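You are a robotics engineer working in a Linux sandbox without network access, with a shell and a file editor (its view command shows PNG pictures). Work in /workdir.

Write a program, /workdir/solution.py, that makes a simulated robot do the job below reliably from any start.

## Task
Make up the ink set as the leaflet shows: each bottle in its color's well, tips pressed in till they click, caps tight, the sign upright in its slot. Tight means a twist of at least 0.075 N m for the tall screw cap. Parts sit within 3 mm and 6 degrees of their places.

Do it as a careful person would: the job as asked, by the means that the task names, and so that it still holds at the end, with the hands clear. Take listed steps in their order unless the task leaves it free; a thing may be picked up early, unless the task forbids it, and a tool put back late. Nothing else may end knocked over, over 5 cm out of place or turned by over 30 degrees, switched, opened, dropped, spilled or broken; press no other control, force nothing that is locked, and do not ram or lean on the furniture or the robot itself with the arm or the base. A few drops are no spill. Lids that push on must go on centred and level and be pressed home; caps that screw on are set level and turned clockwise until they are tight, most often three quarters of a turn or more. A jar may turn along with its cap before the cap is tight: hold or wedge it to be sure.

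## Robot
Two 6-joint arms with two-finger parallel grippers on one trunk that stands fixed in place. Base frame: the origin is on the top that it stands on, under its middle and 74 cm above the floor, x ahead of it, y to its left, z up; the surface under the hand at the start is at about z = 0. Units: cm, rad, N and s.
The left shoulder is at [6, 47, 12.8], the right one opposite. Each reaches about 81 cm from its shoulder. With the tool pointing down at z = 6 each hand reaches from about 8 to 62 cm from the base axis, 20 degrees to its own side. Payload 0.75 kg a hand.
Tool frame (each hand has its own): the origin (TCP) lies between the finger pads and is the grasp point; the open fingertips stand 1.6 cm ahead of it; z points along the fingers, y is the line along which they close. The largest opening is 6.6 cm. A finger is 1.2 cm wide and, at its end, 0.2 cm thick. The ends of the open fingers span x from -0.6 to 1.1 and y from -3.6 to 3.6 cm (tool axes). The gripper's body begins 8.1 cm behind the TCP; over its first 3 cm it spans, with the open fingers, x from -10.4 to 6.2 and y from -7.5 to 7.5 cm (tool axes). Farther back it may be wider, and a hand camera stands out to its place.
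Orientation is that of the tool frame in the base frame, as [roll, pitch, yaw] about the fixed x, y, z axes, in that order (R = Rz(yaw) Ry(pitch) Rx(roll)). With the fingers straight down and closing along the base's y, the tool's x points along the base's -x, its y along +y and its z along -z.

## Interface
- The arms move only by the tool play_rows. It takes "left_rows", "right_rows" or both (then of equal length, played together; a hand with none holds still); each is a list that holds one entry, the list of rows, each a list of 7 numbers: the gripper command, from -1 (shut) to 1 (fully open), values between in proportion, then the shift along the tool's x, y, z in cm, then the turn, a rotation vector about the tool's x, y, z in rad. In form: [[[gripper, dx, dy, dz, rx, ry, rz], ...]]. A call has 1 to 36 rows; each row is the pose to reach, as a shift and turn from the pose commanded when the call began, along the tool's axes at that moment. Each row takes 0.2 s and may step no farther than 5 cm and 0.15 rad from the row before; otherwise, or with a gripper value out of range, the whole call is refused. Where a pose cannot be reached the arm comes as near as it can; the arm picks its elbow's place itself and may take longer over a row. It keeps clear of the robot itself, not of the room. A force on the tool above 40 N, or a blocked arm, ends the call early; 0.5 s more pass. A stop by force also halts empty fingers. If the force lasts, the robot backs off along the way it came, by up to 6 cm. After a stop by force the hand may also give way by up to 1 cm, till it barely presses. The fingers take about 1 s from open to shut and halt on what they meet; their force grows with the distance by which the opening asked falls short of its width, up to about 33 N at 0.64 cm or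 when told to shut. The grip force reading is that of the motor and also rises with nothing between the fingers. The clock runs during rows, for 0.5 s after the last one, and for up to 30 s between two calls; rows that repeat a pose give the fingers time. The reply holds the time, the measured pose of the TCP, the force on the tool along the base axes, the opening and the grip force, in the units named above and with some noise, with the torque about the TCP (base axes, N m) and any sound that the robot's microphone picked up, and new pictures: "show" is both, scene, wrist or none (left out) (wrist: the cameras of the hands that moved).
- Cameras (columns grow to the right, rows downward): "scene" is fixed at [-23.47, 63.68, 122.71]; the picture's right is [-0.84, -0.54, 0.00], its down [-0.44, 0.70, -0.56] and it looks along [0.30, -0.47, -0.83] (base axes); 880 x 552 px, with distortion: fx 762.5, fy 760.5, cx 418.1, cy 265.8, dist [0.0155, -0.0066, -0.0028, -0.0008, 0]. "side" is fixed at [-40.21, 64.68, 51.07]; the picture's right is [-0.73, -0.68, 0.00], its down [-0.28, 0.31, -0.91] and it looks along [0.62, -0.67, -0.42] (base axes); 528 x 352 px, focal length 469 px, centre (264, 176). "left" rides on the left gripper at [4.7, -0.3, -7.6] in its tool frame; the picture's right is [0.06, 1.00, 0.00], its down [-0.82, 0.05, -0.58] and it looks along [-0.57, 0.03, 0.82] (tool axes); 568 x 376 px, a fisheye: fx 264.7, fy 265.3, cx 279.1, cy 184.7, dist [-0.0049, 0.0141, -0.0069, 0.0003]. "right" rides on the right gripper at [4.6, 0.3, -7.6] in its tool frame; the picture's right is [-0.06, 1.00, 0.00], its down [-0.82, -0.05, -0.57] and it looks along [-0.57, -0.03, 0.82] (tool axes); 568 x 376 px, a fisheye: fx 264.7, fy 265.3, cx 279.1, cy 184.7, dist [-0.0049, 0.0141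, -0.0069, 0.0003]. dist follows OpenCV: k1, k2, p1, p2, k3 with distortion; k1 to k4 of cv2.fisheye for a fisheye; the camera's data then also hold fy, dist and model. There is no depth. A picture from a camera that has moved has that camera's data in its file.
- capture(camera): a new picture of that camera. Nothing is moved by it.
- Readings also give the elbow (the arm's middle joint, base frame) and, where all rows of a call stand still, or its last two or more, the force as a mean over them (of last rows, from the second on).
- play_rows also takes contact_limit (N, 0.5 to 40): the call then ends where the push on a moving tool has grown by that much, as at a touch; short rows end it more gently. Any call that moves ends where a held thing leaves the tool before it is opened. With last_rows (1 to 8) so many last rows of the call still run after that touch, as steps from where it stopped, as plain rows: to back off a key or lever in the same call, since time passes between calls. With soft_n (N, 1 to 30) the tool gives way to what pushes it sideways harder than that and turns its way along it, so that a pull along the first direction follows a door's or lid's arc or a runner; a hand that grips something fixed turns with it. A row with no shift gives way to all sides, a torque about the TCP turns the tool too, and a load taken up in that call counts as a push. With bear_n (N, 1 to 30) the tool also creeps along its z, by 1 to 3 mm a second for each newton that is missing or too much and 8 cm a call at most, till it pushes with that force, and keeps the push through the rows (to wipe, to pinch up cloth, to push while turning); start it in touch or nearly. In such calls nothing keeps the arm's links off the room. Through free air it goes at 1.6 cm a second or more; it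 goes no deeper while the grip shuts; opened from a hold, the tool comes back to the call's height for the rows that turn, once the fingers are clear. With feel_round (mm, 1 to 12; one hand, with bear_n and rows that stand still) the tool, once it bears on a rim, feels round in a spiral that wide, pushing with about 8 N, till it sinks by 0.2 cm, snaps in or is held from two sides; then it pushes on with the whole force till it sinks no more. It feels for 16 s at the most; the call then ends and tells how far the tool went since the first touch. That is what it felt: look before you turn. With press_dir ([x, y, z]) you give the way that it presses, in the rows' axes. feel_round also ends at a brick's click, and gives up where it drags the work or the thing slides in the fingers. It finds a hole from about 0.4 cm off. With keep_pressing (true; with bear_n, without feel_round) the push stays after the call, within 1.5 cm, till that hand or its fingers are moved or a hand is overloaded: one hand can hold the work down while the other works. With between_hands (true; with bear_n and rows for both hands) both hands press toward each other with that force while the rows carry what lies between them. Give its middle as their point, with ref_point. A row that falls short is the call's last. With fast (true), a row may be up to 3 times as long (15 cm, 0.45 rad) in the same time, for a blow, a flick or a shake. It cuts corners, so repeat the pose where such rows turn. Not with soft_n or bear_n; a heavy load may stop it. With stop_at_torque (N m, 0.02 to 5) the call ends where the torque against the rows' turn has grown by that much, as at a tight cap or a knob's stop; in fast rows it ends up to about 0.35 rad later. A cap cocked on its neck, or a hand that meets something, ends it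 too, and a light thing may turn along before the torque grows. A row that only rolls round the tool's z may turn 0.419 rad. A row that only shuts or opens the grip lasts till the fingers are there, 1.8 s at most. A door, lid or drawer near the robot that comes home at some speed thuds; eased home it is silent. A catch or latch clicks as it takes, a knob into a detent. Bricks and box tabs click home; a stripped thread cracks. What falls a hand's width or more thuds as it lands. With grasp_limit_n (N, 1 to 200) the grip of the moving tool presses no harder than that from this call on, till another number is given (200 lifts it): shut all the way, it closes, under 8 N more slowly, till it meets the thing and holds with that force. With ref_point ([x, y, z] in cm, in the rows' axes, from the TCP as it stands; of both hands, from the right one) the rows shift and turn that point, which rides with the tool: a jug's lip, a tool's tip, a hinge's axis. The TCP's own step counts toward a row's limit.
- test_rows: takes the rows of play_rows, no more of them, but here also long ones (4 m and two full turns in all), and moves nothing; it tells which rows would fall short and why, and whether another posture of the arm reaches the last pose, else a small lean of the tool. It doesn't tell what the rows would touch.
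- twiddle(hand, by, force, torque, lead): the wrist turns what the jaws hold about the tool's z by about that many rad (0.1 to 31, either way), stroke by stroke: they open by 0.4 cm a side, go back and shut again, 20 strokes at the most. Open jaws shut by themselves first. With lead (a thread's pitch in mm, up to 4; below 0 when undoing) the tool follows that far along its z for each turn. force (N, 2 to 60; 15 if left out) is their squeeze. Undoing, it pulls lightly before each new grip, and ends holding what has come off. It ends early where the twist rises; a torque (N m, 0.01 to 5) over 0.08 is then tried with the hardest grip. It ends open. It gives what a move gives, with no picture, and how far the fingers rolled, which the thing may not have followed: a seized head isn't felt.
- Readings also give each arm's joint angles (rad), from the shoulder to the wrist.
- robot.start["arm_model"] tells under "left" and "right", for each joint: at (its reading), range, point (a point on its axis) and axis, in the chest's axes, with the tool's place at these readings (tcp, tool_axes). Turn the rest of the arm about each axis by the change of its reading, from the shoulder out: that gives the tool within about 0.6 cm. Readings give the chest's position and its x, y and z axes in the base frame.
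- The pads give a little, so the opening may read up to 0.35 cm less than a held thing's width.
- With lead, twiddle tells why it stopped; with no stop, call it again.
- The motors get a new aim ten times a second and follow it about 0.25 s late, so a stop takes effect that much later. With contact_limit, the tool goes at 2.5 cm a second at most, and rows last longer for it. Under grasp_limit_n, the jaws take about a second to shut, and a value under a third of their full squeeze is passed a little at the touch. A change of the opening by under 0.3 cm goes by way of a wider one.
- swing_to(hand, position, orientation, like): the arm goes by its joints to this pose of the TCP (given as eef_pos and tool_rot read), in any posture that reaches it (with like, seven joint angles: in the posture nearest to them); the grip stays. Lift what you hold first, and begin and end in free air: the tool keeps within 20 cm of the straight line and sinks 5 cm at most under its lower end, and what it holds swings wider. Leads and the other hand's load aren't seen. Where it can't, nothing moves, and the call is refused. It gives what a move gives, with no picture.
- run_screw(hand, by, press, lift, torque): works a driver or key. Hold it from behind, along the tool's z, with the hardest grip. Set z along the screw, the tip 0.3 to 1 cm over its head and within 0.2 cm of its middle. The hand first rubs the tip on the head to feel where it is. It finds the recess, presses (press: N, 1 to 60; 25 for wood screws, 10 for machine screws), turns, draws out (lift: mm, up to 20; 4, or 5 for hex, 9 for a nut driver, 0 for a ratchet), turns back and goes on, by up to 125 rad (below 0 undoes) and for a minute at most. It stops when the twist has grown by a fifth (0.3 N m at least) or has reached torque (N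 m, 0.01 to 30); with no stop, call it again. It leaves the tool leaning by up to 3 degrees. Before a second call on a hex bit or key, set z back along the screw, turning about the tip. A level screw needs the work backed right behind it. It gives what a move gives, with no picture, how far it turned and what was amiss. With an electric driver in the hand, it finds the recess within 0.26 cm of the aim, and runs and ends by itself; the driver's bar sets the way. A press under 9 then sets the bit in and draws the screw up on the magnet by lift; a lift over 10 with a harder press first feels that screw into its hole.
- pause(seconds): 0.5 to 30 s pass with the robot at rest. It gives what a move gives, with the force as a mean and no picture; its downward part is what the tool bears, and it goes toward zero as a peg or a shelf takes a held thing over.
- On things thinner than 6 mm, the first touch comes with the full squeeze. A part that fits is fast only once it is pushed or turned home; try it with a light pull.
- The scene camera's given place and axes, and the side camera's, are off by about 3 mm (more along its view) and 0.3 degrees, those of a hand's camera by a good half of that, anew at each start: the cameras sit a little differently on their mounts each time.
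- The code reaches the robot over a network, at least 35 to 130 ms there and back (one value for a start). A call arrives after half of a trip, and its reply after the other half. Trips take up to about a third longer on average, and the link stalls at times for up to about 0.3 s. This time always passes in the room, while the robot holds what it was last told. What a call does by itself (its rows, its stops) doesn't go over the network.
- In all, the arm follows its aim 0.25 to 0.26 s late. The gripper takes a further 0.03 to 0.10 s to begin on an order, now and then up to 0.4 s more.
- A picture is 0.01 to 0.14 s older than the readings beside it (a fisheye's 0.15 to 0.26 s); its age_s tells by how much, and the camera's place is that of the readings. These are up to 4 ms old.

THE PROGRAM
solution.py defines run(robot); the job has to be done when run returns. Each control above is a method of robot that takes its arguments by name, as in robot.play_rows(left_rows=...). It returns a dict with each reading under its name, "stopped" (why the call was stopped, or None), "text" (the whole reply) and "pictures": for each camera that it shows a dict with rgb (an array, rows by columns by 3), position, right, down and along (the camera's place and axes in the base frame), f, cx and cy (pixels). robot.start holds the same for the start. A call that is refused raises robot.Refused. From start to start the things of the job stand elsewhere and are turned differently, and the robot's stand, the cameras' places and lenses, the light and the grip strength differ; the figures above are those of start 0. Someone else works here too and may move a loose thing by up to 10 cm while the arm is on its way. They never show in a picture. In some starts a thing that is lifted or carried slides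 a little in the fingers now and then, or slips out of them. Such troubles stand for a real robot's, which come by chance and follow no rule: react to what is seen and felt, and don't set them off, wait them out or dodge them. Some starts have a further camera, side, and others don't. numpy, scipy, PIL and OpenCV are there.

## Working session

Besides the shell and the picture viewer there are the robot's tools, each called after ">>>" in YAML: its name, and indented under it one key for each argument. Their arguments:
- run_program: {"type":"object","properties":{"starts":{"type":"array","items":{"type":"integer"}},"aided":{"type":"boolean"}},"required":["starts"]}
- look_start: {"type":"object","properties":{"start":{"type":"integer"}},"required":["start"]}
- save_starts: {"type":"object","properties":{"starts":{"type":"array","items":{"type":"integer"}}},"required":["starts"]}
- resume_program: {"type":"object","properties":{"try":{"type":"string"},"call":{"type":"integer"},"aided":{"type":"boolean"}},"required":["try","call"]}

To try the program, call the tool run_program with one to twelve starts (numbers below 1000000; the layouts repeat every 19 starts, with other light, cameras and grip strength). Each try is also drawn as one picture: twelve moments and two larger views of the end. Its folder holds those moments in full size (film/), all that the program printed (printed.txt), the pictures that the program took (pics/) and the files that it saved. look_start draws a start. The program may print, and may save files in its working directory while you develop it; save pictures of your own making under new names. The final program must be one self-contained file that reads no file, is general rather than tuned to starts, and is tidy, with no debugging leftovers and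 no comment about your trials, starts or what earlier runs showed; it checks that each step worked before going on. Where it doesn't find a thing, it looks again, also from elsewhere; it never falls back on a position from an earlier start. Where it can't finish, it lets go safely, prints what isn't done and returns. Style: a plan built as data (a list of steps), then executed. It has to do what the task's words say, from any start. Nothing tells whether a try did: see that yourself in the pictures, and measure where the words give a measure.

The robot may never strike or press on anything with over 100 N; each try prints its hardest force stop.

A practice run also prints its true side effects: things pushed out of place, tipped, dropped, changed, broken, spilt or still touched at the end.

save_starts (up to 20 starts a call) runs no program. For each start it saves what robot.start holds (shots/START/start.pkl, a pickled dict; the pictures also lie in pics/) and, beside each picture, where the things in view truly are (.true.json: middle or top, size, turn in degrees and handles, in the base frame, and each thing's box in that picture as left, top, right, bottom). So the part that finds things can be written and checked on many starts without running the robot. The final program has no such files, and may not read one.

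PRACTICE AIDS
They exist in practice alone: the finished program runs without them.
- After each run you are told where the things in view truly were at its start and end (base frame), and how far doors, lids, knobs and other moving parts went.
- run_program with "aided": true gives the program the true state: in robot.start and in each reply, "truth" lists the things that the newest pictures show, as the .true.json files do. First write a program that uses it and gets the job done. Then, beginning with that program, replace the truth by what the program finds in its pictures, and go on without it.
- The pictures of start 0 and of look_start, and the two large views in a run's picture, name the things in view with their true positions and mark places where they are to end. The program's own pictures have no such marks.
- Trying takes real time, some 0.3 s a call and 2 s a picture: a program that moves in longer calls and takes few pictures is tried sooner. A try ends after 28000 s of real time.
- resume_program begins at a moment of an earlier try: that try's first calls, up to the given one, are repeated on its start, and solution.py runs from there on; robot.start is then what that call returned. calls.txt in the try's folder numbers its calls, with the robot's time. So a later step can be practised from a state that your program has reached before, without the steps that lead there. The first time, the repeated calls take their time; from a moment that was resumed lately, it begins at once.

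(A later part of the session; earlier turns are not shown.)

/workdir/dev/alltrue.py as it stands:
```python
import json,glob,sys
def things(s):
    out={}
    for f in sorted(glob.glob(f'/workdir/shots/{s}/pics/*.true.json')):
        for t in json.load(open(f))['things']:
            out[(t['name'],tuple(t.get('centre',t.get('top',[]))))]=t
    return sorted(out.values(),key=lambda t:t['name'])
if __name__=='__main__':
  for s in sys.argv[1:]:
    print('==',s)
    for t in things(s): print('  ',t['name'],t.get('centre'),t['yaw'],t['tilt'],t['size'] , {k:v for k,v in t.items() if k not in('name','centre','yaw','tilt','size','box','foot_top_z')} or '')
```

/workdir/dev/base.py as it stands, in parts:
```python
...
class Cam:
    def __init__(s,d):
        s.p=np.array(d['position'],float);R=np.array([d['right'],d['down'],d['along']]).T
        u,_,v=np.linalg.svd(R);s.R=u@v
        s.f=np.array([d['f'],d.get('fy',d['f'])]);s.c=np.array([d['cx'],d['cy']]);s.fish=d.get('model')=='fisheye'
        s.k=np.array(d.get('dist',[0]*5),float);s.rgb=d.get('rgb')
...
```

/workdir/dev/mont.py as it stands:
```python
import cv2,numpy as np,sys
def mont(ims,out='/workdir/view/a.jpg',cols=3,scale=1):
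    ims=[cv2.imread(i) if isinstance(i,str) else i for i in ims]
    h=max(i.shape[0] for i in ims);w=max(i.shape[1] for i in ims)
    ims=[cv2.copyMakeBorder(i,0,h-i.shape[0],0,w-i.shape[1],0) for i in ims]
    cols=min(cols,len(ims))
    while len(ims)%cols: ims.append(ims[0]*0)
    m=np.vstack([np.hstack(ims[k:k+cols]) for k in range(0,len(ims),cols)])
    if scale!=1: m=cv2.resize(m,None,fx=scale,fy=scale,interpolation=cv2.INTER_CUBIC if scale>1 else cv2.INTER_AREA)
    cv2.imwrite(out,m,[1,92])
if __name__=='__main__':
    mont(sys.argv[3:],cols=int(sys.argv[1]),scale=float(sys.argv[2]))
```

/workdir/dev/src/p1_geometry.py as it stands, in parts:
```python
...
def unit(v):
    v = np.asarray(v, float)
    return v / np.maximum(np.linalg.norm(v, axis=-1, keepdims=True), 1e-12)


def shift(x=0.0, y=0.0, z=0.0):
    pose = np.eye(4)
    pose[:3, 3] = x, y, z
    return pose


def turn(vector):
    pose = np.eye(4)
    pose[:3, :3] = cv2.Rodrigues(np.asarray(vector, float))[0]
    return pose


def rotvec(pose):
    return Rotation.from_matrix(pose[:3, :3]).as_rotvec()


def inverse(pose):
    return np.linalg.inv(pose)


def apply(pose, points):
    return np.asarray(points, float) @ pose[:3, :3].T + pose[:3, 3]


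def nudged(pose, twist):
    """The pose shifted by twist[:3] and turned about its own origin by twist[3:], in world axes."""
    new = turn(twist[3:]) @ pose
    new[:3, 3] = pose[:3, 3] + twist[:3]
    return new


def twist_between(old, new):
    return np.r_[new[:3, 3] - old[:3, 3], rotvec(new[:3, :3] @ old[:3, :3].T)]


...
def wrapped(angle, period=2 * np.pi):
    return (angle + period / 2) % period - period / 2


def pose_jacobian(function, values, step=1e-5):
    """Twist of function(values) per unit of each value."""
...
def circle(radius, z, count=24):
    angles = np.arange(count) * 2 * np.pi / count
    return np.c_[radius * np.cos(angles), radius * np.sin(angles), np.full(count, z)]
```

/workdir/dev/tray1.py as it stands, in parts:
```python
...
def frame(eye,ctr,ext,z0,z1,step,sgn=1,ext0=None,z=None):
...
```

```bash
cd /workdir/dev; cat > src/p2_models.py <<'E'
# ---------------------------------------------------------------------------------------------
# The station and the parts
# ---------------------------------------------------------------------------------------------

Colour = namedtuple("Colour", "hue width well")
COLOURS = {
    "red": Colour(356, 14, (-3.4, 7.0)),
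    "orange": Colour(22, 10, (-3.4, 0.0)),
    "yellow": Colour(52, 11, (-3.4, -7.0)),
    "green": Colour(130, 35, (3.4, 7.0)),
    "blue": Colour(222, 18, (3.4, 0.0)),
    "purple": Colour(268, 24, (3.4, -7.0)),
}
BOARD_Z, TRAY_Z, WELL_Z = 1.2, 3.05, 4.65
BOARD = np.array([[-16.3, -31.27], [17.42, 31.27]])
TRAY = np.array([[-7.34, -10.68], [8.69, 10.68]])
WELL_OUTSIDE, WELL_INSIDE = 1.85, 1.5


E
cat > src/p3_vision.py <<'E'
# ---------------------------------------------------------------------------------------------
# Pictures: cameras, colours, and fitting a model's edges to them
# ---------------------------------------------------------------------------------------------

class View:
    """One picture with the pose of its camera."""

    def __init__(self, picture, pose, balance):
        self.pose = pose
        self.focal = np.array([picture["f"], picture.get("fy", picture["f"])], float)
        self.centre = np.array([picture["cx"], picture["cy"]], float)
        self.fisheye = picture.get("model") == "fisheye"
        self.dist = np.array(picture.get("dist", np.zeros(5)), float)
        self.image = cv2.GaussianBlur((picture["rgb"] * balance).astype(np.float32), (0, 0), 0.8)
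        self.free = np.ones(self.image.shape[:2], np.float32)
        if self.fisheye:
            rows, columns = np.indices(self.free.shape)
            self.free[np.hypot(columns - self.centre[0], rows - self.centre[1]) > 1.06 * self.focal[0]] = 0

    @property
    def eye(self):
        return self.pose[:3, 3]

    def project(self, points):
        x, y, z = np.moveaxis((np.asarray(points, float) - self.eye) @ self.pose[:3, :3], -1, 0)
        k = self.dist
        if self.fisheye:
            radius = np.hypot(x, y) + 1e-9
            angle = np.arctan2(radius, z)
            gain = angle * np.polyval([*k[3::-1], 1], angle ** 2) / radius
            flat = x * gain, y * gain
        else:
            x, y = np.clip([x / np.maximum(z, 1), y / np.maximum(z, 1)], -1.5, 1.5)
            r2 = x * x + y * y
            gain = np.polyval([k[4], k[1], k[0], 1], r2)
            flat = (x * gain + 2 * k[2] * x * y + k[3] * (r2 + 2 * x * x),
                    y * gain + 2 * k[3] * x * y + k[2] * (r2 + 2 * y * y))
        return np.stack(flat, -1) * self.focal + self.centre


def camera_pose(picture):
    u, _, v = np.linalg.svd(np.array([picture["right"], picture["down"], picture["along"]], float).T)
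    pose = shift(*picture["position"])
    pose[:3, :3] = u @ v
    return pose


def sample(image, pixels):
    """Values of an image at fractional pixels of any array shape; zero outside it."""
    count, width = pixels.size // 2, 512
    grid = np.zeros((count // width + 1, width, 2), np.float32)
    grid.reshape(-1, 2)[:count] = pixels.reshape(-1, 2)
    values = cv2.remap(image, grid, None, cv2.INTER_LINEAR)
    return values.reshape((-1,) + image.shape[2:])[:count].reshape(pixels.shape[:-1] + image.shape[2:])


def to_hsv(rgb):
    flat = cv2.cvtColor(np.ascontiguousarray(rgb, np.float32).reshape(1, -1, 3), cv2.COLOR_RGB2HSV)
    return np.moveaxis(flat.reshape(rgb.shape), -1, 0)


def has_hue(rgb, hue, width, saturation):
    h, s, v = to_hsv(rgb)
    return (np.abs(wrapped(h - hue, 360)) < width) & (s > saturation) & (v > 20)


def hue_direction(hue):
    rgb = cv2.cvtColor(np.float32([[[hue, 1, 1]]]), cv2.COLOR_HSV2RGB).ravel()
    return unit(rgb - rgb.mean())


def is_pale(rgb):
    return (rgb.min(-1) > 0.68 * rgb.max(-1)) & (rgb.max(-1) > 50)


def is_wood(rgb):
    return has_hue(rgb, 35, 13, 0.22) & (rgb[..., 0] > 50)


def is_table(rgb):
    return (rgb[..., 2] > np.maximum(0.88 * rgb[..., 0], 50)) & (rgb[..., 2] < 1.6 * rgb[..., 0])


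def is_dark(rgb):
    return rgb.max(-1) < 100


def is_anything(rgb):
    return rgb.max(-1) > 15


# Points on a model's edges with their outward directions, the colour direction in which the inside
# exceeds the outside, and tests for the colours on the two sides.
Edges = namedtuple("Edges", "points normals contrast inside outside")
Fit = namedtuple("Fit", "pose covariance found share")
LIGHTER = unit([1, 1, 1])


def edge_normals(points, along, outward, eye):
    normals = unit(np.cross(along, points - eye))
    return normals * np.sign((normals * outward).sum(-1))[:, None]


def find_edges(view, edges, pixels, directions, reach):
    """For each point, whether a fitting edge lies within reach pixels of it, and how far out."""
    span = np.ceil(reach.max()) + 3
    steps = np.arange(-span, span + 0.1, 0.5)
    line = pixels[:, None] + directions[:, None] * steps[:, None]
    colours, free = sample(view.image, line), sample(view.free, line) > 0.9
    level = colours @ edges.contrast
    drop = level[:, :-2] - level[:, 2:]
    before, peak, after = drop[:, 4:-6], drop[:, 5:-5], drop[:, 6:-4]
    offsets = steps[6:-6]
    good = (peak > 2.5) & (peak >= before) & (peak >= after) & (np.abs(offsets) <= reach[:, None])
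    good &= edges.inside(colours[:, 2:-10]) & edges.outside(colours[:, 12:]) & free[:, 4:-8] & free[:, 10:-2]
    best = np.arange(len(pixels)), (good * peak * np.exp(-(offsets / reach[:, None]) ** 2)).argmax(1)
    bend = before[best] - 2 * peak[best] + after[best]
    return good[best], offsets[best[1]] + 0.25 * (before[best] - after[best]) / np.minimum(bend, -1e-6)


def fit_pose(views, model, pose, pivot, spread, narrowing=(1, 0.6, 0.35, 0.15, 0.05)):
    """Move a pose until the model's edges lie on those of the pictures.

    model(eye) gives the edges seen from a point, both in the model's frame.  The columns of spread
    are the independent twists about the pivot by which the pose is likely to be off.
    """
    anchor = shift(*pivot)
    carried = inverse(anchor) @ pose
    amounts = np.zeros(spread.shape[1])
    information = prior = np.eye(len(amounts))
    found = visible = 0
    for share in narrowing:
        rows, offsets, reaches, visible = [np.zeros((0, len(amounts)))], [[]], [[]], 0
        middle = pivot + spread[:3] @ amounts
        for view in views:
            for edges in model(apply(inverse(pose), view.eye)):
                points, normals = apply(pose, edges.points), edges.normals @ pose[:3, :3].T
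                pixels = view.project(points)
                seen = sample(view.free, pixels) > 0.9
                if not seen.any():
                    continue
                points, normals, pixels = points[seen], normals[seen], pixels[seen]
                slope = (view.project(points + 0.01 * normals) - pixels) / 0.01
                row = np.c_[normals, np.cross(points - middle, normals)] @ spread
                row *= np.linalg.norm(slope, axis=1)[:, None]
                reach = 1.8 + share * np.minimum(2.5 * np.linalg.norm(row, axis=1), 14)
                good, offset = find_edges(view, edges, pixels, unit(slope), reach)
                rows.append(row[good])
                offsets.append(offset[good])
                reaches.append(reach[good])
                visible += len(points)
        rows, reaches = np.vstack(rows), np.concatenate(reaches)
        goals = np.concatenate(offsets) + rows @ amounts
        for softness in (0.6, 0.4, 0.3, 0.3, 0.3):
            weighted = rows.T / (1 + ((goals - rows @ amounts) / (softness * reaches)) ** 2) ** 2
            information = prior + weighted @ rows
            amounts = np.linalg.solve(information, weighted @ goals)
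        found = int((np.abs(goals - rows @ amounts) < 1.2).sum())
        pose = nudged(anchor, spread @ amounts) @ carried
    return Fit(pose, spread @ np.linalg.solve(information, spread.T), found, found / max(visible, 1))


def rectangle_edges(eye, corners, bottom, top, step, facing=1):
    """Outline of an upright block, or with facing = -1 of an upright shaft, as points and normals."""
    points, normals = [], []
    for axis, end in itertools.product((0, 1), (0, 1)):
        low, high = corners[:, 1 - axis]
        along, outward = np.eye(3)[1 - axis], np.eye(3)[axis] * (2 * end - 1) * facing
        ahead = (eye[axis] - corners[end, axis]) * outward[axis]
        line = np.outer(np.linspace(low + 0.35, high - 0.35, int((high - low) / step)), along)
        line[:, axis], line[:, 2] = corners[end, axis], bottom if ahead > 0 else top
        wall = ahead * (top - bottom) / ((line - eye) ** 2).sum(1)
        line = line[(wall < 0.002) | (wall > 0.018)]  # a sliver of wall blurs its two edges into one
        points.append(line)
        normals.append(edge_normals(line, along, outward, eye))
    return np.vstack(points), np.vstack(normals)


def station_edges(eye):
    edges = [Edges(*rectangle_edges(eye, TRAY, BOARD_Z, TRAY_Z, 0.7), unit([-0.8, 0, 1]), is_pale, is_wood),
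             Edges(*rectangle_edges(eye, BOARD, 0, BOARD_Z, 1.0), unit([1, 0, -1]), is_wood, is_table)]
    for colour in COLOURS.values():
        def painted(rgb, colour=colour):
            return has_hue(rgb, colour.hue, colour.width, 0.4)
        outlines = [rectangle_edges(eye, np.add(colour.well, [[-half], [half]]), TRAY_Z, WELL_Z, 0.45, facing)
                    for half, facing in ((WELL_OUTSIDE, 1), (WELL_INSIDE, -1))]
        edges.append(Edges(*map(np.vstack, zip(*outlines)), hue_direction(colour.hue), painted, is_pale))
    return edges


def best_well_match(view, poses):
    """Of many guesses at the tray's pose, the one that puts the rims on their colours, and how well."""
    rim = np.array([(x, y, 0) for x, y in itertools.product((-1.7, 0, 1.7), repeat=2) if x or y])
    scores = np.zeros(len(poses))
    for colour in COLOURS.values():
        paint = has_hue(view.image, colour.hue, colour.width, 0.58 if colour.hue < 60 else 0.42)
        paint = cv2.GaussianBlur(paint.astype(np.float32), (0, 0), 2.5)
        points = np.einsum("nij,pj->npi", poses[:, :3, :3], rim + (*colour.well, WELL_Z)) + poses[:, None, :3, 3]
        scores += np.sqrt(sample(paint, view.project(points)).mean(1)) / len(COLOURS)
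    return poses[scores.argmax()], scores.max()


def tray_white(view):
    """Colour of the tray's top in a picture, or None where little of it shows."""
    lanes = [(x, y) for x in (-6.3, 0) for y in np.arange(-10, 10.1, 0.5)]
    lanes += [(x, y) for y in (-9.8, -3.5, 3.5, 9.8) for x in np.arange(-6.5, 6.1, 0.5)]
    colours = sample(view.image, view.project(np.c_[lanes, np.full(len(lanes), TRAY_Z)]))
    colours = colours[is_pale(colours) & (colours.min(1) > 70) & (colours.max(1) < 245)]
    return np.median(colours, axis=0) if len(colours) > 25 else None


# The outline of a finger as the hand's camera sees it, y counted from the finger's pad.
FINGER_OUTLINE = np.array([[1.92, 2.86, -4.0], [0.9, 0, 1.63], [-0.137, 0, 1.638], [-2.478, 0.592, -5.5]])


def finger_edges(opening):
    def model(eye):
        points, normals = [], []
        for side in (-1, 1):
            corners = (FINGER_OUTLINE + Y * opening / 2) * (1, side, 1)
            spans = np.linspace(0.35, 0.95, 12), np.linspace(0.25, 0.75, 6), np.linspace(0.05, 0.85, 14)
            for start, end, span in zip(corners, corners[1:], spans):
                line = start + np.outer(span, end - start)
                points.append(line)
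                normals.append(edge_normals(line, end - start, line - corners.mean(0), eye))
        return [Edges(np.vstack(points), np.vstack(normals), -LIGHTER, is_dark, is_anything)]
    return model


E
cat > lib.py <<'E'
import glob,pickle,sys
for f in sorted(glob.glob('/workdir/dev/src/p*.py')): exec(compile(open(f).read(),f,'exec'))
from mont import mont
from alltrue import things
np.set_printoptions(precision=3,suppress=True,linewidth=200)
def start(s): return pickle.load(open(f'/workdir/shots/{s}/start.pkl','rb'))
E
cat > t_station.py <<'E'
from lib import *
import time
for s in range(19):
    o=start(s);sg=[t for t in things(s) if 'sign' in t['name']][0]['centre']
    for n in ('scene','side'):
        t=time.time();v=View(o['pictures'][n],camera_pose(o['pictures'][n]),np.ones(3))
        poses=np.array([shift(x,y)@turn(Z*a) for a in np.radians([-10,-5,0,5,10]) for x in np.arange(18,44,.7) for y in np.arange(-14,14,.7)])
        p,sc=best_well_match(v,poses);w=tray_white(View(o['pictures'][n],inverse(p)@v.pose,np.ones(3)))
        if w is not None: v=View(o['pictures'][n],v.pose,w.mean()/w)
        f=fit_pose([v],station_edges,p,p[:3,3],np.diag([.8,.8,.3,.005,.005,.05]))
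        print(s,n,round(sc,2),w if w is None else w.round(),(f.pose[:3,3]-sg).round(2),np.degrees(rotvec(f.pose)).round(1),f.found,round(f.share,2),round(time.time()-t,1),end=' | ')
    print()
E
python3 t_station.py
```

```text
0 scene 0.62 [160. 154. 147.] [-14.26   0.12  -7.24] [ 0.2 -0.  -0. ] 262 0.76 0.4 | 0 side 0.79 [155. 145. 134.] [-14.35   0.09  -7.26] [ 0.  -0.   0.1] 157 0.5 0.3 | 
1 scene 0.6 [184. 176. 158.] [-14.7    0.06  -7.59] [-0.2 -0.1 -0.4] 218 0.58 0.4 | 1 side 0.36 [160. 155. 142.] [-14.41   0.3   -7.04] [0.  0.1 0. ] 224 0.49 0.4 | 
2 scene 0.53 [200. 199. 197.] [-14.38   0.11  -7.23] [-0.   0.1 -0. ] 237 0.66 0.4 | 2 side 0.4 [122. 106. 105.] [-14.28   1.15  -7.27] [0.1 0.1 0. ] 96 0.27 0.4 | 
3 scene 0.71 [164. 158. 146.] [-14.85   0.12  -7.4 ] [ 0.2 -0.2 -0.2] 302 0.65 0.4 | 3 side 0.84 [169. 164. 155.] [-13.95  -0.52  -7.26] [-0.1  0.  -0. ] 137 0.43 0.3 | 
4 scene 0.68 [149. 135. 122.] [-14.61  -0.86  -7.35] [-0.2  0.1  0.2] 199 0.45 0.4 | 4 side 0.82 [168. 160. 151.] [-14.61   0.14  -7.36] [0.1 0.2 0.1] 164 0.52 0.3 | 
5 scene 0.78 [156. 147. 137.] [-14.18  -0.43  -7.34] [-0.3 -0.2  0.3] 219 0.53 0.4 | 5 side 0.71 [149. 144. 137.] [-14.13   0.38  -7.27] [0.1 0.  0.3] 155 0.41 0.4 | 
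6 scene 0.64 [159. 163. 162.] [-13.72   0.56  -6.92] [ 0.2 -0.1  0.1] 339 0.69 0.4 | 6 side 0.68 [155. 146. 140.] [-14.87   0.12  -7.38] [0.1 0.2 0.1] 143 0.39 0.3 | 
7 scene 0.76 [150. 142. 128.] [-14.16   0.68  -7.88] [-0.3  0.3  0.1] 217 0.69 0.4 | 7 side 0.78 [149. 142. 128.] [-13.81  -0.27  -7.36] [ 0.  -0.1  0.1] 151 0.41 0.3 | 
8 scene 0.75 [163. 167. 162.] [-14.03  -0.23  -7.06] [-0.1  0.1 -0.1] 251 0.72 0.4 | 8 side 0.72 [165. 156. 153.] [-14.08  -0.15  -7.24] [0.1 0.1 0. ] 185 0.5 0.3 | 
9 scene 0.76 [166. 157. 145.] [-13.08   0.03  -7.24] [-0.2 -0.2  0.1] 226 0.72 0.4 | 9 side 0.64 [147. 139. 129.] [-14.56   0.9   -7.24] [ 0.   0.1 -0.1] 128 0.41 0.3 | 
10 scene 0.69 [172. 165. 149.] [-14.64   0.04  -7.89] [-0.4  0.   0.1] 281 0.8 0.4 | 10 side 0.57 [153. 140. 122.] [-14.1   -0.5   -7.16] [ 0.  -0.1 -0.2] 141 0.42 0.3 | 
11 scene 0.42 [145. 143. 142.] [-14.42  -0.2   -7.89] [0.4 0.2 0.1] 174 0.51 0.4 | 11 side 0.67 [149. 148. 150.] [-14.42  -0.4   -7.47] [ 0.1 -0.1  0. ] 190 0.51 0.3 | 
12 scene 0.57 [153. 148. 147.] [-14.89   0.38  -7.78] [ 0.4  0.3 -0.2] 176 0.56 0.4 | 12 side 0.71 [162. 153. 153.] [-14.49   0.41  -7.02] [0.  0.  0.2] 200 0.5 0.3 | 
13 scene 0.81 [158. 150. 141.] [-13.71  -0.26  -7.69] [0.1 0.  0. ] 217 0.68 0.4 | 13 side 0.73 [152. 149. 149.] [-13.6   -0.19  -7.22] [-0.   0.1  0.2] 267 0.55 0.4 | 
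14 scene 0.66 [141. 135. 127.] [-15.13   0.79  -7.64] [ 0.3 -0.2  0.1] 234 0.48 0.4 | 14 side 0.68 [176. 168. 155.] [-14.56   0.41  -7.33] [0.1 0.3 0.5] 132 0.42 0.3 | 
15 scene 0.8 [168. 165. 160.] [-14.18  -0.4   -7.78] [-0.2  0.4 -0.3] 212 0.67 0.4 | 15 side 0.68 [160. 154. 153.] [-14.82   0.18  -7.33] [ 0.2  0.1 -0. ] 133 0.37 0.3 | 
16 scene 0.78 [162. 157. 147.] [-14.47  -0.12  -6.85] [ 0.2 -0.  -0.3] 251 0.72 0.4 | 16 side 0.72 [153. 149. 142.] [-14.62  -0.6   -7.3 ] [ 0.   0.  -0.1] 214 0.42 0.4 | 
17 scene 0.76 [157. 155. 146.] [-13.32  -0.16  -7.7 ] [-0.1  0.1  0.5] 232 0.73 0.4 | 17 side 0.67 [164. 159. 149.] [-13.83   0.38  -7.31] [0.1 0.  0.1] 251 0.51 0.4 | 
18 scene 0.48 [173. 158. 145.] [-14.63  -0.23  -7.53] [0.2 0.2 0.1] 135 0.41 0.4 | 18 side 0.48 [138. 128. 119.] [-14.2    0.7   -7.44] [0.1 0.2 0.5] 139 0.37 0.3 | 
```

```bash
cd /workdir/dev; cat > src/p5_arm.py <<'E'
# ---------------------------------------------------------------------------------------------
# An arm: kinematics, self-calibration, and moves that allow for the joints' friction
# ---------------------------------------------------------------------------------------------

WAIST, SHOULDER, ELBOW, FOREARM, WRIST, ROLL = range(6)
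UPPER_ARM, FOREARM_LENGTH, HAND_LENGTH = (5.955, 0, 30.0), 30.0, 19.97
JOINT_LOW = np.array([-1.2, -1.3, 0.31, -2.0, 0.25, -2.95])
JOINT_HIGH = np.array([2.4, 1.2, 2.9, 2.0, 2.16, 2.95])
WIDEST = 6.6

# How far the true arm is likely to differ from its readings: the six joints' zeros, the place of its
# foot, the place and turn of its tool, and the sag of shoulder and elbow.
ERROR_SPREAD = np.r_[[0.02, 0.012, 0.012, 0.05, 0.05, 0.04], [0.8, 0.8, 0.4], [0.12] * 3, [0.003] * 3, [0.012] * 2]
POSE_NOISE = np.r_[[0.04] * 3, [0.002] * 3]


class Arm:
    def __init__(self, robot, side, base):
        self.robot, self.side, self.base = robot, side, base
        self.sign = 1 if side == "right" else -1
        self.shoulder = np.add(robot.start["arm_model"][side]["point"][1], robot.start["chest position"])
        self.errors, self.covariance = np.zeros(len(ERROR_SPREAD)), np.diag(ERROR_SPREAD ** 2)
        self.balance = np.ones(3)
        self.asked_opening = WIDEST
        self.note(robot.start)
        self.aim = self.q - self.slack(self.q).mean(0)
        self.mount = inverse(self.nominal(self.q)) @ camera_pose(robot.start["pictures"][side])

    # Kinematics

    def links(self, q):
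        """Frames of the elbow, the wrist and the tool in the robot's base frame."""
        elbow = shift(*self.shoulder) @ turn(Z * self.sign * q[WAIST]) @ turn(Y * q[SHOULDER]) @ shift(*UPPER_ARM)
        wrist = elbow @ turn(Y * q[ELBOW]) @ shift(z=FOREARM_LENGTH)
        tool = wrist @ turn(Z * self.sign * q[FOREARM]) @ turn(Y * q[WRIST]) @ turn(Z * self.sign * q[ROLL])
        return elbow, wrist, tool @ shift(z=HAND_LENGTH)

    def nominal(self, q):
        return self.links(q)[2]

    def tool_at(self, q, errors=None):
        """Where the tool truly is in the world at these joint readings."""
        e = self.errors if errors is None else errors
        angles = q + e[:6]
        forearm = np.sin(q[SHOULDER] + q[ELBOW])
        angles[SHOULDER] += e[15] * (np.sin(q[SHOULDER] + 0.2) + 0.6 * forearm - 1)
        angles[ELBOW] += e[16] * (forearm - 1)
        return self.base @ shift(*e[6:9]) @ self.nominal(angles) @ shift(*e[9:12]) @ turn(e[12:15])

    @property
    def tool(self):
        return self.tool_at(self.q)

    def nominal_joints(self, pose):
        x, y, z = pose[:3, 3] - HAND_LENGTH * pose[:3, 2] - self.shoulder
        upper, crook = np.linalg.norm(UPPER_ARM), np.arctan2(UPPER_ARM[0], UPPER_ARM[2])
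        cosine = (x * x + y * y + z * z - upper ** 2 - FOREARM_LENGTH ** 2) / (2 * upper * FOREARM_LENGTH)
        bend, bearing = np.arccos(np.clip(cosine, -1, 1)), np.arctan2(y, x)
        slope = np.arctan2(np.hypot(x, y), z)
        slope -= np.arctan2(FOREARM_LENGTH * np.sin(bend), upper + FOREARM_LENGTH * np.cos(bend))
        m = (turn(Z * bearing) @ turn(Y * (slope + bend))).T @ pose
        return np.array([self.sign * bearing, slope - crook, bend + crook, self.sign * np.arctan2(m[1, 2], m[0, 2]),
                         np.arccos(np.clip(m[2, 2], -1, 1)), self.sign * np.arctan2(m[2, 1], -m[2, 0])])

    def joints_for(self, tool):
        """The joint readings that truly bring the tool to this pose, or None if it is out of reach."""
        q = self.nominal_joints(inverse(self.base @ shift(*self.errors[6:9])) @ tool
                                @ inverse(shift(*self.errors[9:12]) @ turn(self.errors[12:15]))) - self.errors[:6]
        forearm = np.sin(q[SHOULDER] + q[ELBOW])
        q[ELBOW] -= self.errors[16] * (forearm - 1)
        q[SHOULDER] -= self.errors[15] * (np.sin(q[SHOULDER] + 0.2) + 0.6 * forearm - 1)
        inside = (q > JOINT_LOW).all() and (q < JOINT_HIGH).all()
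        return q if inside else None

    # Moves

    @staticmethod
    def slack(q):
        """By how much each joint rests beyond its aim after it has moved up, and down, in angle."""
        stretch = np.sin(q[SHOULDER] + 0.2) + np.sin(q[SHOULDER] + q[ELBOW])
        return np.array([[-2.3, 8 * stretch - 10, 1, -3, -3, -3], [2.3, 22 * stretch + 7, 10, 3, 3, 3]]) / 1000

    def note(self, reply):
        """Take in a reply.  The tool's pose is read more finely than the joints, so it refines them."""
        self.reply = reply
        self.opening = reply[f"{self.side}_opening"]
        coarse = np.delete(reply[f"{self.side}_joint angles"], 2)
        pose = shift(*reply[f"{self.side}_eef_pos"])
        pose[:3, :3] = Rotation.from_euler("xyz", reply[f"{self.side}_tool_rot"]).as_matrix()
        weights = np.repeat([1 / 0.008, 1 / 0.0004], 3)
        rows = pose_jacobian(self.nominal, coarse) * weights[:, None]
        miss = twist_between(self.nominal(coarse), pose) * weights
        self.q = coarse + np.linalg.solve(rows.T @ rows + np.eye(6) / 0.001 ** 2, rows.T @ miss)

    def play(self, aims, rest=0, **options):
        """Send the motors through these aims.  Tells whether the robot went all the way."""
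        steps, last = [], self.aim
        for aim in aims:
            twist = twist_between(self.nominal(last), self.nominal(aim))
            count = int(max(np.linalg.norm(twist[:3]) / 4.6, np.linalg.norm(twist[3:]) / 0.142)) + 1
            steps += list(np.linspace(last, aim, count + 1)[1:])
            last = aim
        steps += [last] * rest
        while steps:
            batch, steps = steps[:36], steps[36:]
            origin = inverse(self.nominal(self.aim))
            moves = [origin @ self.nominal(aim) for aim in batch]
            rows = [np.r_[2 * self.asked_opening / WIDEST - 1, move[:3, 3], rotvec(move)].tolist() for move in moves]
            reply = self.robot.play_rows(**{f"{self.side}_rows": [rows]}, **({} if steps else options))
            self.aim = batch[-1]
            self.note(reply)
            if reply["stopped"] or any("out of reach" in key for key in reply):
                self.aim = self.q - self.slack(self.q).mean(0)
                return False
        return True

    def follow(self, path, rest=0, **options):
        """Move through these joint readings in free air, and learn from where the joints come to rest."""
        aims, last, aim = [], self.q, self.aim
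        for q in path:
            rising, falling = self.slack(q)
            aim = np.where(q > last + 1e-6, q - rising, np.where(q < last - 1e-6, q - falling, aim))
            aims.append(aim)
            last = q
        moved = aims[-1] != self.aim
        done = self.play(aims, rest, **options)
        if done:
            miss = self.q - path[-1]
            self.aim = self.aim + moved * (miss - 0.6 * np.clip(miss, -0.006, 0.006))
        return done

    def line_to(self, goal, start=None, step=3.0):
        """Joint readings along the joints' straight way to a goal."""
        start = self.q if start is None else start
        poses = [self.nominal(q) for q in np.linspace(start, goal, 5)]
        twists = np.array([twist_between(*pair) for pair in zip(poses, poses[1:])])
        length = max(np.linalg.norm(twists[:, :3], axis=1).max() / step, np.linalg.norm(twists[:, 3:], axis=1).max() / 0.135)
        return list(np.linspace(start, goal, int(4 * length) + 2)[1:])

    def set_jaws(self, opening, **options):
        self.asked_opening = float(np.clip(opening, 0, WIDEST))
        return self.play([self.aim], **options)

    # The hand's camera

    def calibrate_mount(self, picture):
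        """Find how the camera sits on its mount from where the empty fingers show."""
        view = View(picture, self.mount, self.balance)
        fit = fit_pose([view], finger_edges(self.opening), np.eye(4), np.zeros(3), np.eye(6)[:, :3] * 0.17)
        if fit.share > 0.5:
            self.mount = inverse(fit.pose) @ self.mount
        return fit.share > 0.5

    def view(self, picture, hide=None):
        """Place a picture by the station's edges in it, which also refines the arm's calibration."""
        slopes = pose_jacobian(lambda errors: self.tool_at(self.q, errors) @ self.mount, self.errors)
        doubt = slopes @ self.covariance @ slopes.T + np.diag(POSE_NOISE ** 2)
        expected = self.tool @ self.mount
        view = View(picture, expected, self.balance)
        if np.trace(doubt[3:, 3:]) > 0.03 ** 2:
            angles = np.radians(np.arange(-9, 9.1, 1.0))
            guesses = np.array([nudged(self.tool, np.r_[0, 0, 0, spin]) @ inverse(self.tool)
                                for spin in itertools.product(angles, angles, angles[::2])])
            view.pose = inverse(best_well_match(view, guesses)[0]) @ expected
        if hide:
            hide(view)
        fit = fit_pose([view], station_edges, np.eye(4), view.eye, np.linalg.cholesky(doubt))
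        view.pose = inverse(fit.pose) @ view.pose
        gain = self.covariance @ slopes.T @ np.linalg.inv(doubt)
        self.errors = self.errors + gain @ twist_between(expected, view.pose)
        self.covariance = self.covariance - gain @ (doubt - fit.covariance) @ gain.T
        TRACE("view", self.side, fit.found, round(fit.share, 2), twist_between(self.tool, view.pose @ inverse(self.mount)) * np.repeat([1, 57], 3), twist_between(expected, view.pose) * np.repeat([1, 57], 3))
        return view


E
cat > harness.py <<'E'

# ---- development harness ----
import pickle as _pk, time as _time, os as _os
np.set_printoptions(precision=2,suppress=True,linewidth=200)
class _Rec:
    def __init__(s,r):
        s._r=r;s.start=r.start;s.n=0;s.t=0;s.f=open('log.pkl','wb');_pk.dump(('start',{},r.start),s.f)
    def __getattr__(s,name):
        a=getattr(s._r,name)
        if name=='Refused': return a
        def call(**kw):
            try: o=a(**kw)
            except Exception as e:
                _pk.dump((name,kw,{'refused':str(e)}),s.f);s.f.flush();TRACE('REFUSED',name,e);raise
            s.n+=1;s.t=o.get('t',s.t);_pk.dump((name,kw,o),s.f);s.f.flush()
            odd={k:v for k,v in o.items() if v and k not in('text','t','pictures','truth','taken') and not k.startswith(('left_','right_','chest')) and 'joints allow' not in k}
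            if odd: TRACE('  !',name,odd)
            return o
        return call
_rec=None;_tf=None
def TRACE(*a):
    print(f'[{_rec.n} {_rec.t:.0f}s]' if _rec else '',*a,file=_tf,flush=True)
_run=run
def run(robot):
    global _rec,_tf
    _tf=open('trace.txt','w');_rec=_Rec(robot);t=_time.time()
    try: _run(_rec)
    finally: print('real',round(_time.time()-t),'cpu',round(_time.process_time()))
E
cat > build.py <<'E'
import glob,sys,re
src=''.join(open(f).read() for f in sorted(glob.glob('/workdir/dev/src/p*.py')))
if sys.argv[1:]==['final']:
    src=''.join(l for l in src.splitlines(True) if 'TRACE(' not in l).rstrip()+'\n'
else:
    src+=''.join(open(f).read() for f in sys.argv[1:])+open('/workdir/dev/harness.py').read()
compile(src,'s','exec');open('/workdir/solution.py','w').write(src);print(len(src.splitlines()),'lines')
E
cat >> lib.py <<'E'
TRACE=print
def log(run):
    f=open(glob.glob(f'/workdir/runs/{run}*/log.pkl')[0],'rb');out=[]
    while True:
        try: out.append(pickle.load(f))
        except Exception: return out
E
cat > x1.py <<'E'
def tool_pose(p,facing,tilt=0): return shift(*p)@turn(Z*facing)@turn(Y*(np.pi-tilt))
def setup(robot):
    pic=robot.start['pictures']['scene'];v=View(pic,camera_pose(pic),np.ones(3))
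    poses=np.array([shift(x,y) for x in np.arange(18,44,.7) for y in np.arange(-14,14,.7)])
    p,sc=best_well_match(v,poses);f=fit_pose([v],station_edges,p,p[:3,3],np.diag([.8,.8,.3,.005,.005,.05]))
    base=inverse(shift(*f.pose[:2,3]));A={s:Arm(robot,s,base) for s in('left','right')}
    for a in A.values():
        a.calibrate_mount(robot.start['pictures'][a.side]);a.home=np.array([.1,-.45,1.9,0,1.6,0]);a.follow(a.line_to(a.home))
    for a in A.values():
        for p,fa,t in (((-5,-8*a.sign,19),1.,0),((-5,-3*a.sign,16),-.2,.1),((-2,-10*a.sign,17),2.2,.35)):
            look(a,tool_pose(p,fa*a.sign,t))
        a.follow(a.line_to(a.home))
    return A,base
VIEWS=[]
def look(a,T=None,tag=''):
    if T is None: a.play([a.aim],show='wrist')
    else: a.follow(a.line_to(a.joints_for(T)),2,show='wrist')
    v=a.view(a.reply['pictures'][a.side]);VIEWS.append((tag,a.reply['pictures'][a.side],v.pose,a.mount,a.opening));return v
E
cat > x2.py <<'E'
def run(robot):
    A,base=setup(robot);L,R=A['left'],A['right'];W=lambda x,y,z:np.array([x-34.44,y,z])
    def around(a,tag,c,views):
        for fa,t,d in views:
            T=tool_pose(c,fa,t)@shift(2,0,-d)
            if a.joints_for(T) is None: print('no reach',tag,fa,t);continue
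            up=np.eye(6)[1]*.2;q=a.joints_for(T)
            a.follow(a.line_to(a.q-up)+a.line_to(q-up,a.q-up))
            look(a,T,tag)
        a.follow(a.line_to(a.q-np.eye(6)[1]*.3))
    around(L,'bottle',W(23.7,10.7,5),[(-1.66,0,6),(-1.66,.7,6),(-.87,.7,6),(-.1,.3,6)])
    around(L,'slot',np.array([7.5,0,5]),[(0,0,7),(0,.6,7),(-1.2,.5,7)])
    around(L,'sign',np.array([14.3,0,12]),[(0,.5,6),(-1.2,.6,8),(-1.57,.7,9)])
    L.follow(L.line_to(L.home))
    around(R,'tip',W(15.6,-28.5,2),[(-.3,0,5),(-.3,.6,4.5),(-1.4,.6,4.5)])
    around(R,'cap',W(39,-35,2.5),[(1.2,0,6),(1.2,.7,5),(2.2,.6,5)])
    R.follow(R.line_to(R.home));R.set_jaws(3.3)
    C=[]
    for i in range(16):
        T=tool_pose(W(20,-12,17),1.2+(-2.6+.345*i),[0,.5,-.35,0][i%4]);q=R.joints_for(T)
        if q is None: continue
        R.follow(R.line_to(q),2,show='scene');C.append((R.tool,[base@f for f in R.links(R.q)],R.reply['pictures']['scene'],robot.capture(camera='side')['pictures']['side']))
    import pickle;pickle.dump((VIEWS,C,base),open('x.pkl','wb'))
    for a in A.values(): print(a.errors*np.r_[[1000]*6,[1]*6,[1000]*5])
E
python3 build.py x1.py x2.py
```

```text
589 lines
```

>>> run_program:
  starts: [8]
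  aided: true

```text
start 8: the program ran to its end; ended at 169 s after 80 calls; force stops 0; side effects: none; picture: runs/005_start8/film.png
truly, at the start (base frame, cm): square red bottle middle [36.4, 14.7, 4.3], turned 8.0 degrees; square orange bottle middle [31.3, 34.6, 3.1], turned 18.0 degrees; square yellow bottle middle [35.7, 27.1, 4.3], turned 73.0 degrees; square green bottle middle [43.4, 27.6, 4.3], turned -150.0 degrees; square blue bottle middle [23.7, 10.7, 4.3], turned -5.0 degrees; square purple bottle middle [47.6, 36.1, 3.1], turned 37.0 degrees; rainbow sign middle [48.7, 0.0, 7.5], turned -90.0 degrees; dropper tip middle [50.5, -6.9, 2.8], turned -164.0 degrees; tall screw cap middle [27.7, -29.3, 3.3], turned 54.0 degrees; dropper tip middle [15.6, -28.5, 1.6], turned -177.0 degrees; tall screw cap middle [39.0, -35.0, 2.1], turned -179.0 degrees; dropper tip middle [34.1, -28.0, 2.8], turned -109.0 degrees; tall screw cap middle [23.3, -25.7, 3.3], turned 6.0 degrees; dropper tip middle [24.3, -35.0, 1.6], turned 149.0 degrees; tall screw cap middle [18.9, -33.0, 2.1], turned -71.0 degrees; dropper tip middle [35.4, -23.8, 2.8], turned 131.0 degrees
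truly, at the end (base frame, cm): square red bottle middle [36.4, 14.7, 4.3], turned 8.0 degrees; square orange bottle middle [31.3, 34.6, 3.1], turned 18.0 degrees; square yellow bottle middle [35.7, 27.1, 4.3], turned 73.0 degrees; square green bottle middle [43.4, 27.6, 4.3], turned -150.0 degrees; square blue bottle middle [23.7, 10.7, 4.3], turned -5.0 degrees; square purple bottle middle [47.6, 36.1, 3.1], turned 37.0 degrees; rainbow sign middle [48.7, 0.0, 7.5], turned -90.0 degrees; dropper tip middle [50.5, -6.9, 2.8], turned -164.0 degrees; tall screw cap middle [27.7, -29.3, 3.3], turned 54.0 degrees; dropper tip middle [15.6, -28.5, 1.6], turned -177.0 degrees; tall screw cap middle [39.0, -35.0, 2.1], turned -179.0 degrees; dropper tip middle [34.1, -28.0, 2.8], turned -109.0 degrees; tall screw cap middle [23.3, -25.7, 3.3], turned 6.0 degrees; dropper tip middle [24.3, -35.0, 1.6], turned 149.0 degrees; tall screw cap middle [18.9, -33.0, 2.1], turned -71.0 degrees; dropper tip middle [35.4, -23.8, 2.8], turned 131.0 degrees
no reach slot 0 0
[-12.14   4.05   1.04  43.44  28.8   38.28   0.8    0.08  -0.    -0.     0.01  -0.02  -0.04  -6.26  -0.23  -0.    -2.23]
[-15.52  -3.26  -1.02  45.28  -8.3   33.67   0.06  -0.45  -0.06   0.04   0.06  -0.01  -0.28  -4.21   0.18   3.55  -4.99]
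real 106 cpu 6
```

```bash
cd /workdir/dev; cut -c1-160 ../runs/005_start8/trace.txt; cat >> lib.py <<'E'
def rect(v,origin,u,w,ur,wr,res,grid=1,gain=1.):
    a,b=np.meshgrid(np.arange(*ur,res),np.arange(wr[1],wr[0],-res));P=np.array(origin)+a[...,None]*u+b[...,None]*w
    im=np.ascontiguousarray(np.clip(sample(v.image,v.project(P))*gain,0,255).astype(np.uint8)[...,::-1])
    for x in np.arange(np.ceil(ur[0]/grid)*grid,ur[1],grid):
        for y in np.arange(np.ceil(wr[0]/grid)*grid,wr[1],grid): cv2.circle(im,(int(round((x-ur[0])/res)),int(round((wr[1]-y)/res))),2 if x==0 or y==0 else 1,(0,255,0),-1)
    return im
E
python3 -c "
from lib import *
V,C,base=pickle.load(open('../runs/005_start8/x.pkl','rb'))
pos={'bottle':[23.7-34.44,10.7,1.2],'tip':[15.6-34.44,-28.5,0],'cap':[39-34.44,-35,0]}
ims=[]
for tag,pic,pose,m,op in V:
    if tag in pos:
        v=View(pic,pose,np.ones(3));v.image=pic['rgb'];c=np.array(pos[tag])+Z*{'bottle':3.1,'tip':1.6,'cap':2.1}[tag];d=unit(c-v.eye);u=unit(np.cross(d,Z));w=np.cross(u,d)
        k={'bottle':4,'tip':2,'cap':3}[tag];print(tag,np.degrees(np.arcsin(-d[2])).round(),np.linalg.norm(c-v.eye).round(1))
        ims.append(rect(v,c,u,w,(-k*.7,k*.7),(-k,k),k/250,gain=1.3))
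mont(ims,cols=5)
"
```

```text
[3 10s] view left 287 0.6 [-0.    0.01 -0.02 -0.02  0.01  0.03] [ 0.38  0.22 -0.03  0.23  2.88  2.94]
[4 15s] view left 267 0.56 [ 0.01  0.   -0.01  0.02 -0.04 -0.  ] [-0.02 -0.02 -0.08  0.16 -0.23 -0.01]
[5 20s] view left 321 0.68 [ 0.01 -0.01  0.02 -0.05  0.06  0.01] [ 0.13 -0.04  0.03 -0.09  0.47 -0.07]
[7 28s] view right 300 0.62 [-0.   -0.01 -0.02  0.02 -0.02  0.01] [-0.09 -0.38  0.02  2.23  1.5  -2.82]
[8 32s] view right 267 0.57 [ 0.   -0.   -0.   -0.04  0.   -0.01] [ 0.05  0.07 -0.06 -0.33  0.05 -0.06]
[9 37s] view right 314 0.65 [ 0.    0.    0.01  0.01  0.07 -0.01] [ 0.08 -0.01  0.   -0.05  0.47  0.03]
[12 46s] view left 166 0.32 [ 0.    0.01 -0.03  0.06 -0.05  0.08] [-0.02  0.01 -0.11  0.13 -0.06  0.13]
[14 51s] view left 109 0.22 [ 0.02  0.01  0.01 -0.05 -0.04  0.05] [ 0.04  0.04  0.05 -0.07 -0.15  0.17]
[16 56s] view left 133 0.24 [ 0.01  0.03 -0.02  0.07  0.    0.04] [ 0.01  0.07 -0.08  0.21 -0.07  0.16]
[18 60s] view left 144 0.27 [ 0.    0.   -0.02  0.01 -0.01 -0.  ] [ 0.01  0.   -0.03  0.01 -0.03 -0.  ]
[21 66s] view left 152 0.48 [ 0.02  0.01  0.01  0.03 -0.14 -0.03] [ 0.04  0.04 -0.04  0.14 -0.21 -0.04]
[23 72s] view left 205 0.52 [ 0.02 -0.01  0.06 -0.11 -0.05  0.01] [ 0.02 -0.02  0.06 -0.15 -0.06  0.02]
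[26 80s] view left 62 0.82 [ 0.01 -0.01  0.02 -0.01 -0.05 -0.02] [ 0.01 -0.01  0.02 -0.01 -0.06 -0.03]
[28 86s] view left 179 0.62 [-0.01 -0.    0.03 -0.15  0.05 -0.07] [ 0.01  0.01  0.02 -0.2   0.07 -0.09]
[30 90s] view left 228 0.6 [-0.04  0.   -0.01 -0.02  0.08 -0.13] [-0.02  0.   -0.02 -0.03  0.12 -0.17]
[34 100s] view right 41 0.16 [-0.    0.02 -0.01  0.02  0.04  0.02] [-0.07  0.15 -0.1  -0.09  0.12  0.  ]
[36 103s] view right 37 0.1 [ 0.    0.   -0.   -0.03  0.02  0.01] [ 0.02 -0.03 -0.   -0.09  0.04  0.03]
[38 108s] view right 3 0.05 [-0.01 -0.    0.   -0.01  0.   -0.01] [-0.02  0.    0.01 -0.    0.02 -0.02]
[41 116s] view right 141 0.25 [-0.02 -0.01 -0.   -0.03  0.04  0.03] [-0.06 -0.01  0.01 -0.05  0.08  0.04]
[43 120s] view right 55 0.09 [-0.01  0.    0.01  0.04  0.03  0.03] [-0.05  0.03 -0.02  0.08  0.07  0.08]
[45 125s] view right 69 0.13 [-0.01  0.    0.02  0.06  0.07  0.01] [-0.01  0.01  0.01  0.11  0.1   0.01]
bottle 65.0 15.4
bottle 26.0 15.2
bottle 26.0 15.2
bottle 49.0 15.4
tip 62.0 14.9
tip 28.0 14.2
tip 28.0 14.3
cap 65.0 15.9
cap 24.0 14.6
cap 29.0 14.8
```

View /workdir/view/a.jpg

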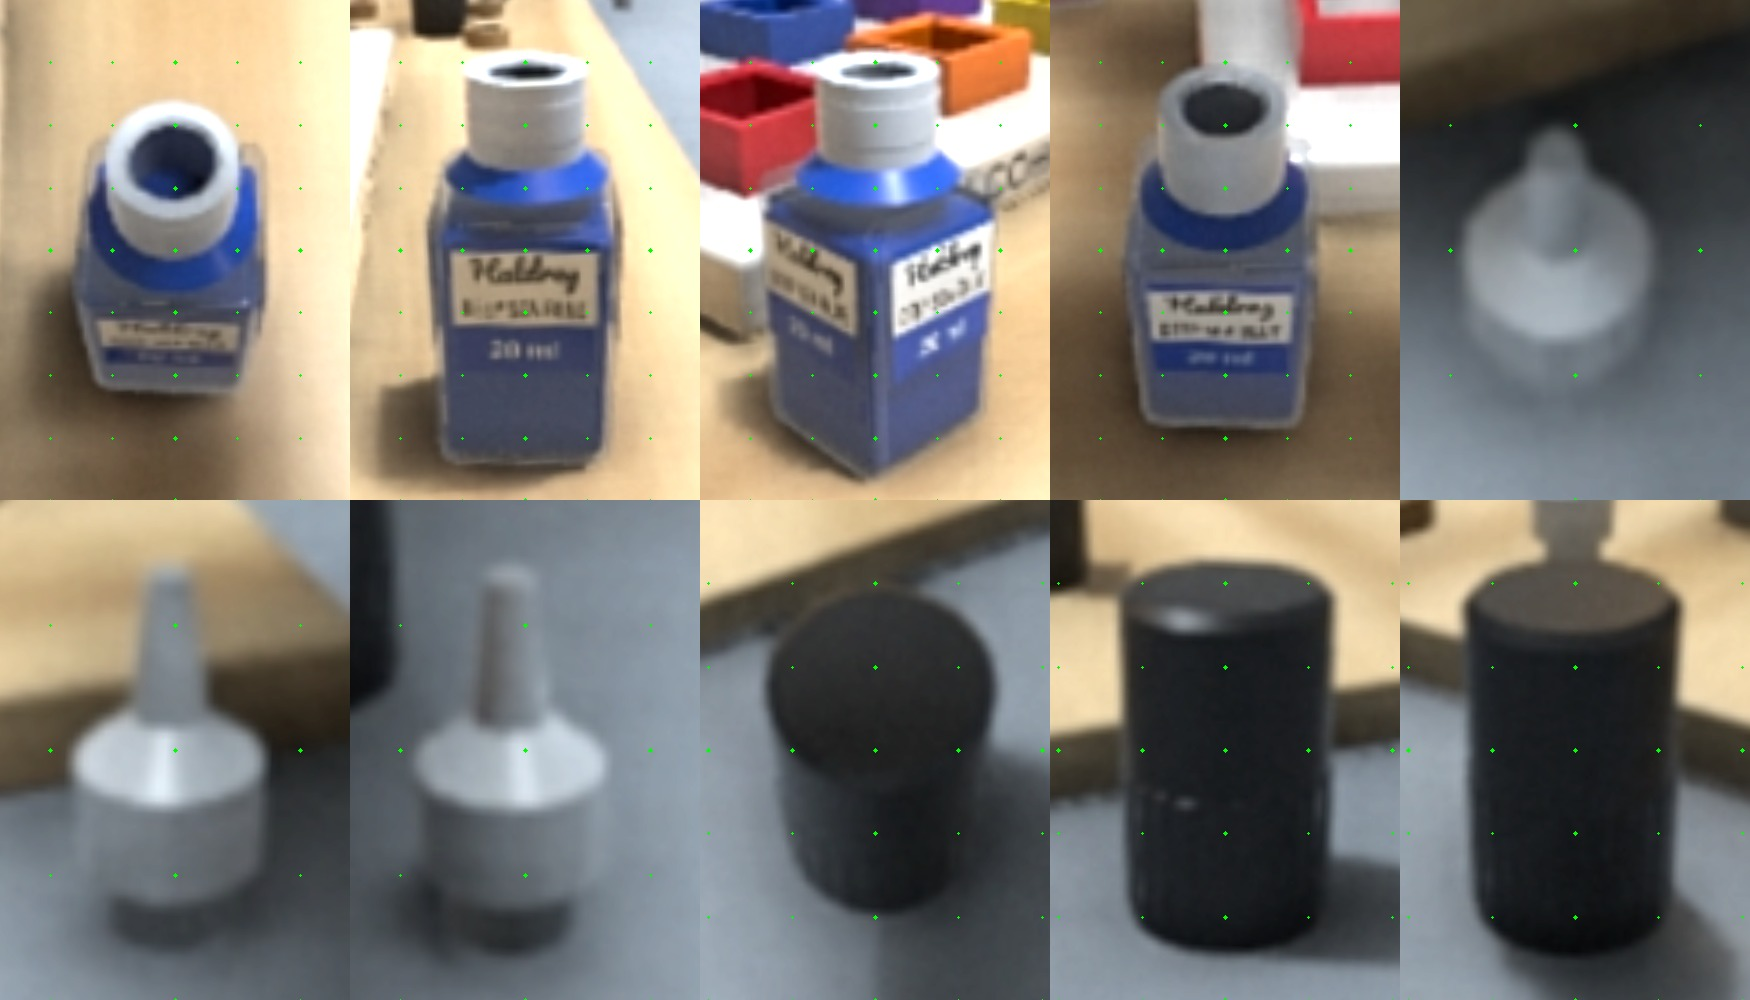

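```bash
cd /workdir/dev; python3 -c "
from lib import *
V,C,base=pickle.load(open('../runs/005_start8/x.pkl','rb'))
gx,gy,gz=np.arange(-16,9,.25),np.arange(-9,9.01,.25),np.arange(-26,3,.25)
G=np.stack(np.meshgrid(gx,gy,gz,indexing='ij'),-1).astype(np.float32);cnt=np.zeros(G.shape[:3],int)
for k in (2,3):
    pic=C[0][k];v=View(pic,base@camera_pose(pic),np.ones(3));f=fit_pose([v],station_edges,np.eye(4),np.zeros(3),np.diag([.8,.8,.5,.006,.006,.006]));pose=inverse(f.pose)@v.pose
    for c in C:
        v=View(c[k],pose,np.ones(3));m=(v.image.max(2)>(88 if k==2 else 75)).astype(np.float32)
        cnt+=sample(m,v.project(apply(c[0],G)))>.6
O=cnt<=1
from scipy import ndimage as nd
O=nd.binary_opening(O)|(O&(G[...,2]>-6))
def show(A,u,w):
    im=cv2.cvtColor(cv2.resize((255-np.clip(A*6+(A>0)*60,0,255)).astype(np.uint8).T,None,fx=6,fy=6,interpolation=0),8)
    for x in range(-16,10,2):
        X_=int((x-u[0])*24+3);cv2.line(im,(X_,0),(X_,999),(0,180,0));cv2.putText(im,str(x),(X_,12),0,.4,(0,0,255))
    for x in range(-26,10,2):
        X_=int((x-w[0])*24+3);cv2.line(im,(0,X_),(999,X_),(0,180,0));cv2.putText(im,str(x),(0,X_),0,.4,(0,0,255))
    return im
mont([show(O.sum(1),gx,gz),show(O.sum(0),gy,gz),show(O[:,:,40:].sum(2),gx,gy)]);print(len(C))
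ims=[]
for tag,pic,pose,m,op in V:
    v=View(pic,pose,np.ones(3));v.image=pic['rgb']
    if tag in('slot','') and len(ims)<8: ims.append(rect(v,[7.5,0,4.3],Y,-X,(-5.5,5.5),(-1.8,1.8),.02,.5,1.2));print(v.eye)
for tag,pic,pose,m,op in V:
    v=View(pic,pose,np.ones(3));v.image=pic['rgb']
    if tag=='sign': ims.append(rect(v,[14.3,0,0],Z,Y,(0,15),(-5,5),.04,1,1.2))
mont(ims,'/workdir/view/b.jpg')
"
```

```text
16
[-7.226 11.78  25.98 ]
[-10.049   1.609  22.574]
[ 2.008 15.54  22.539]
[ -7.717 -12.46   26.558]
[-10.263  -1.545  23.194]
[  2.233 -15.812  22.789]
[-5.859 -0.289 13.129]
[ 2.768 11.643 14.441]
```

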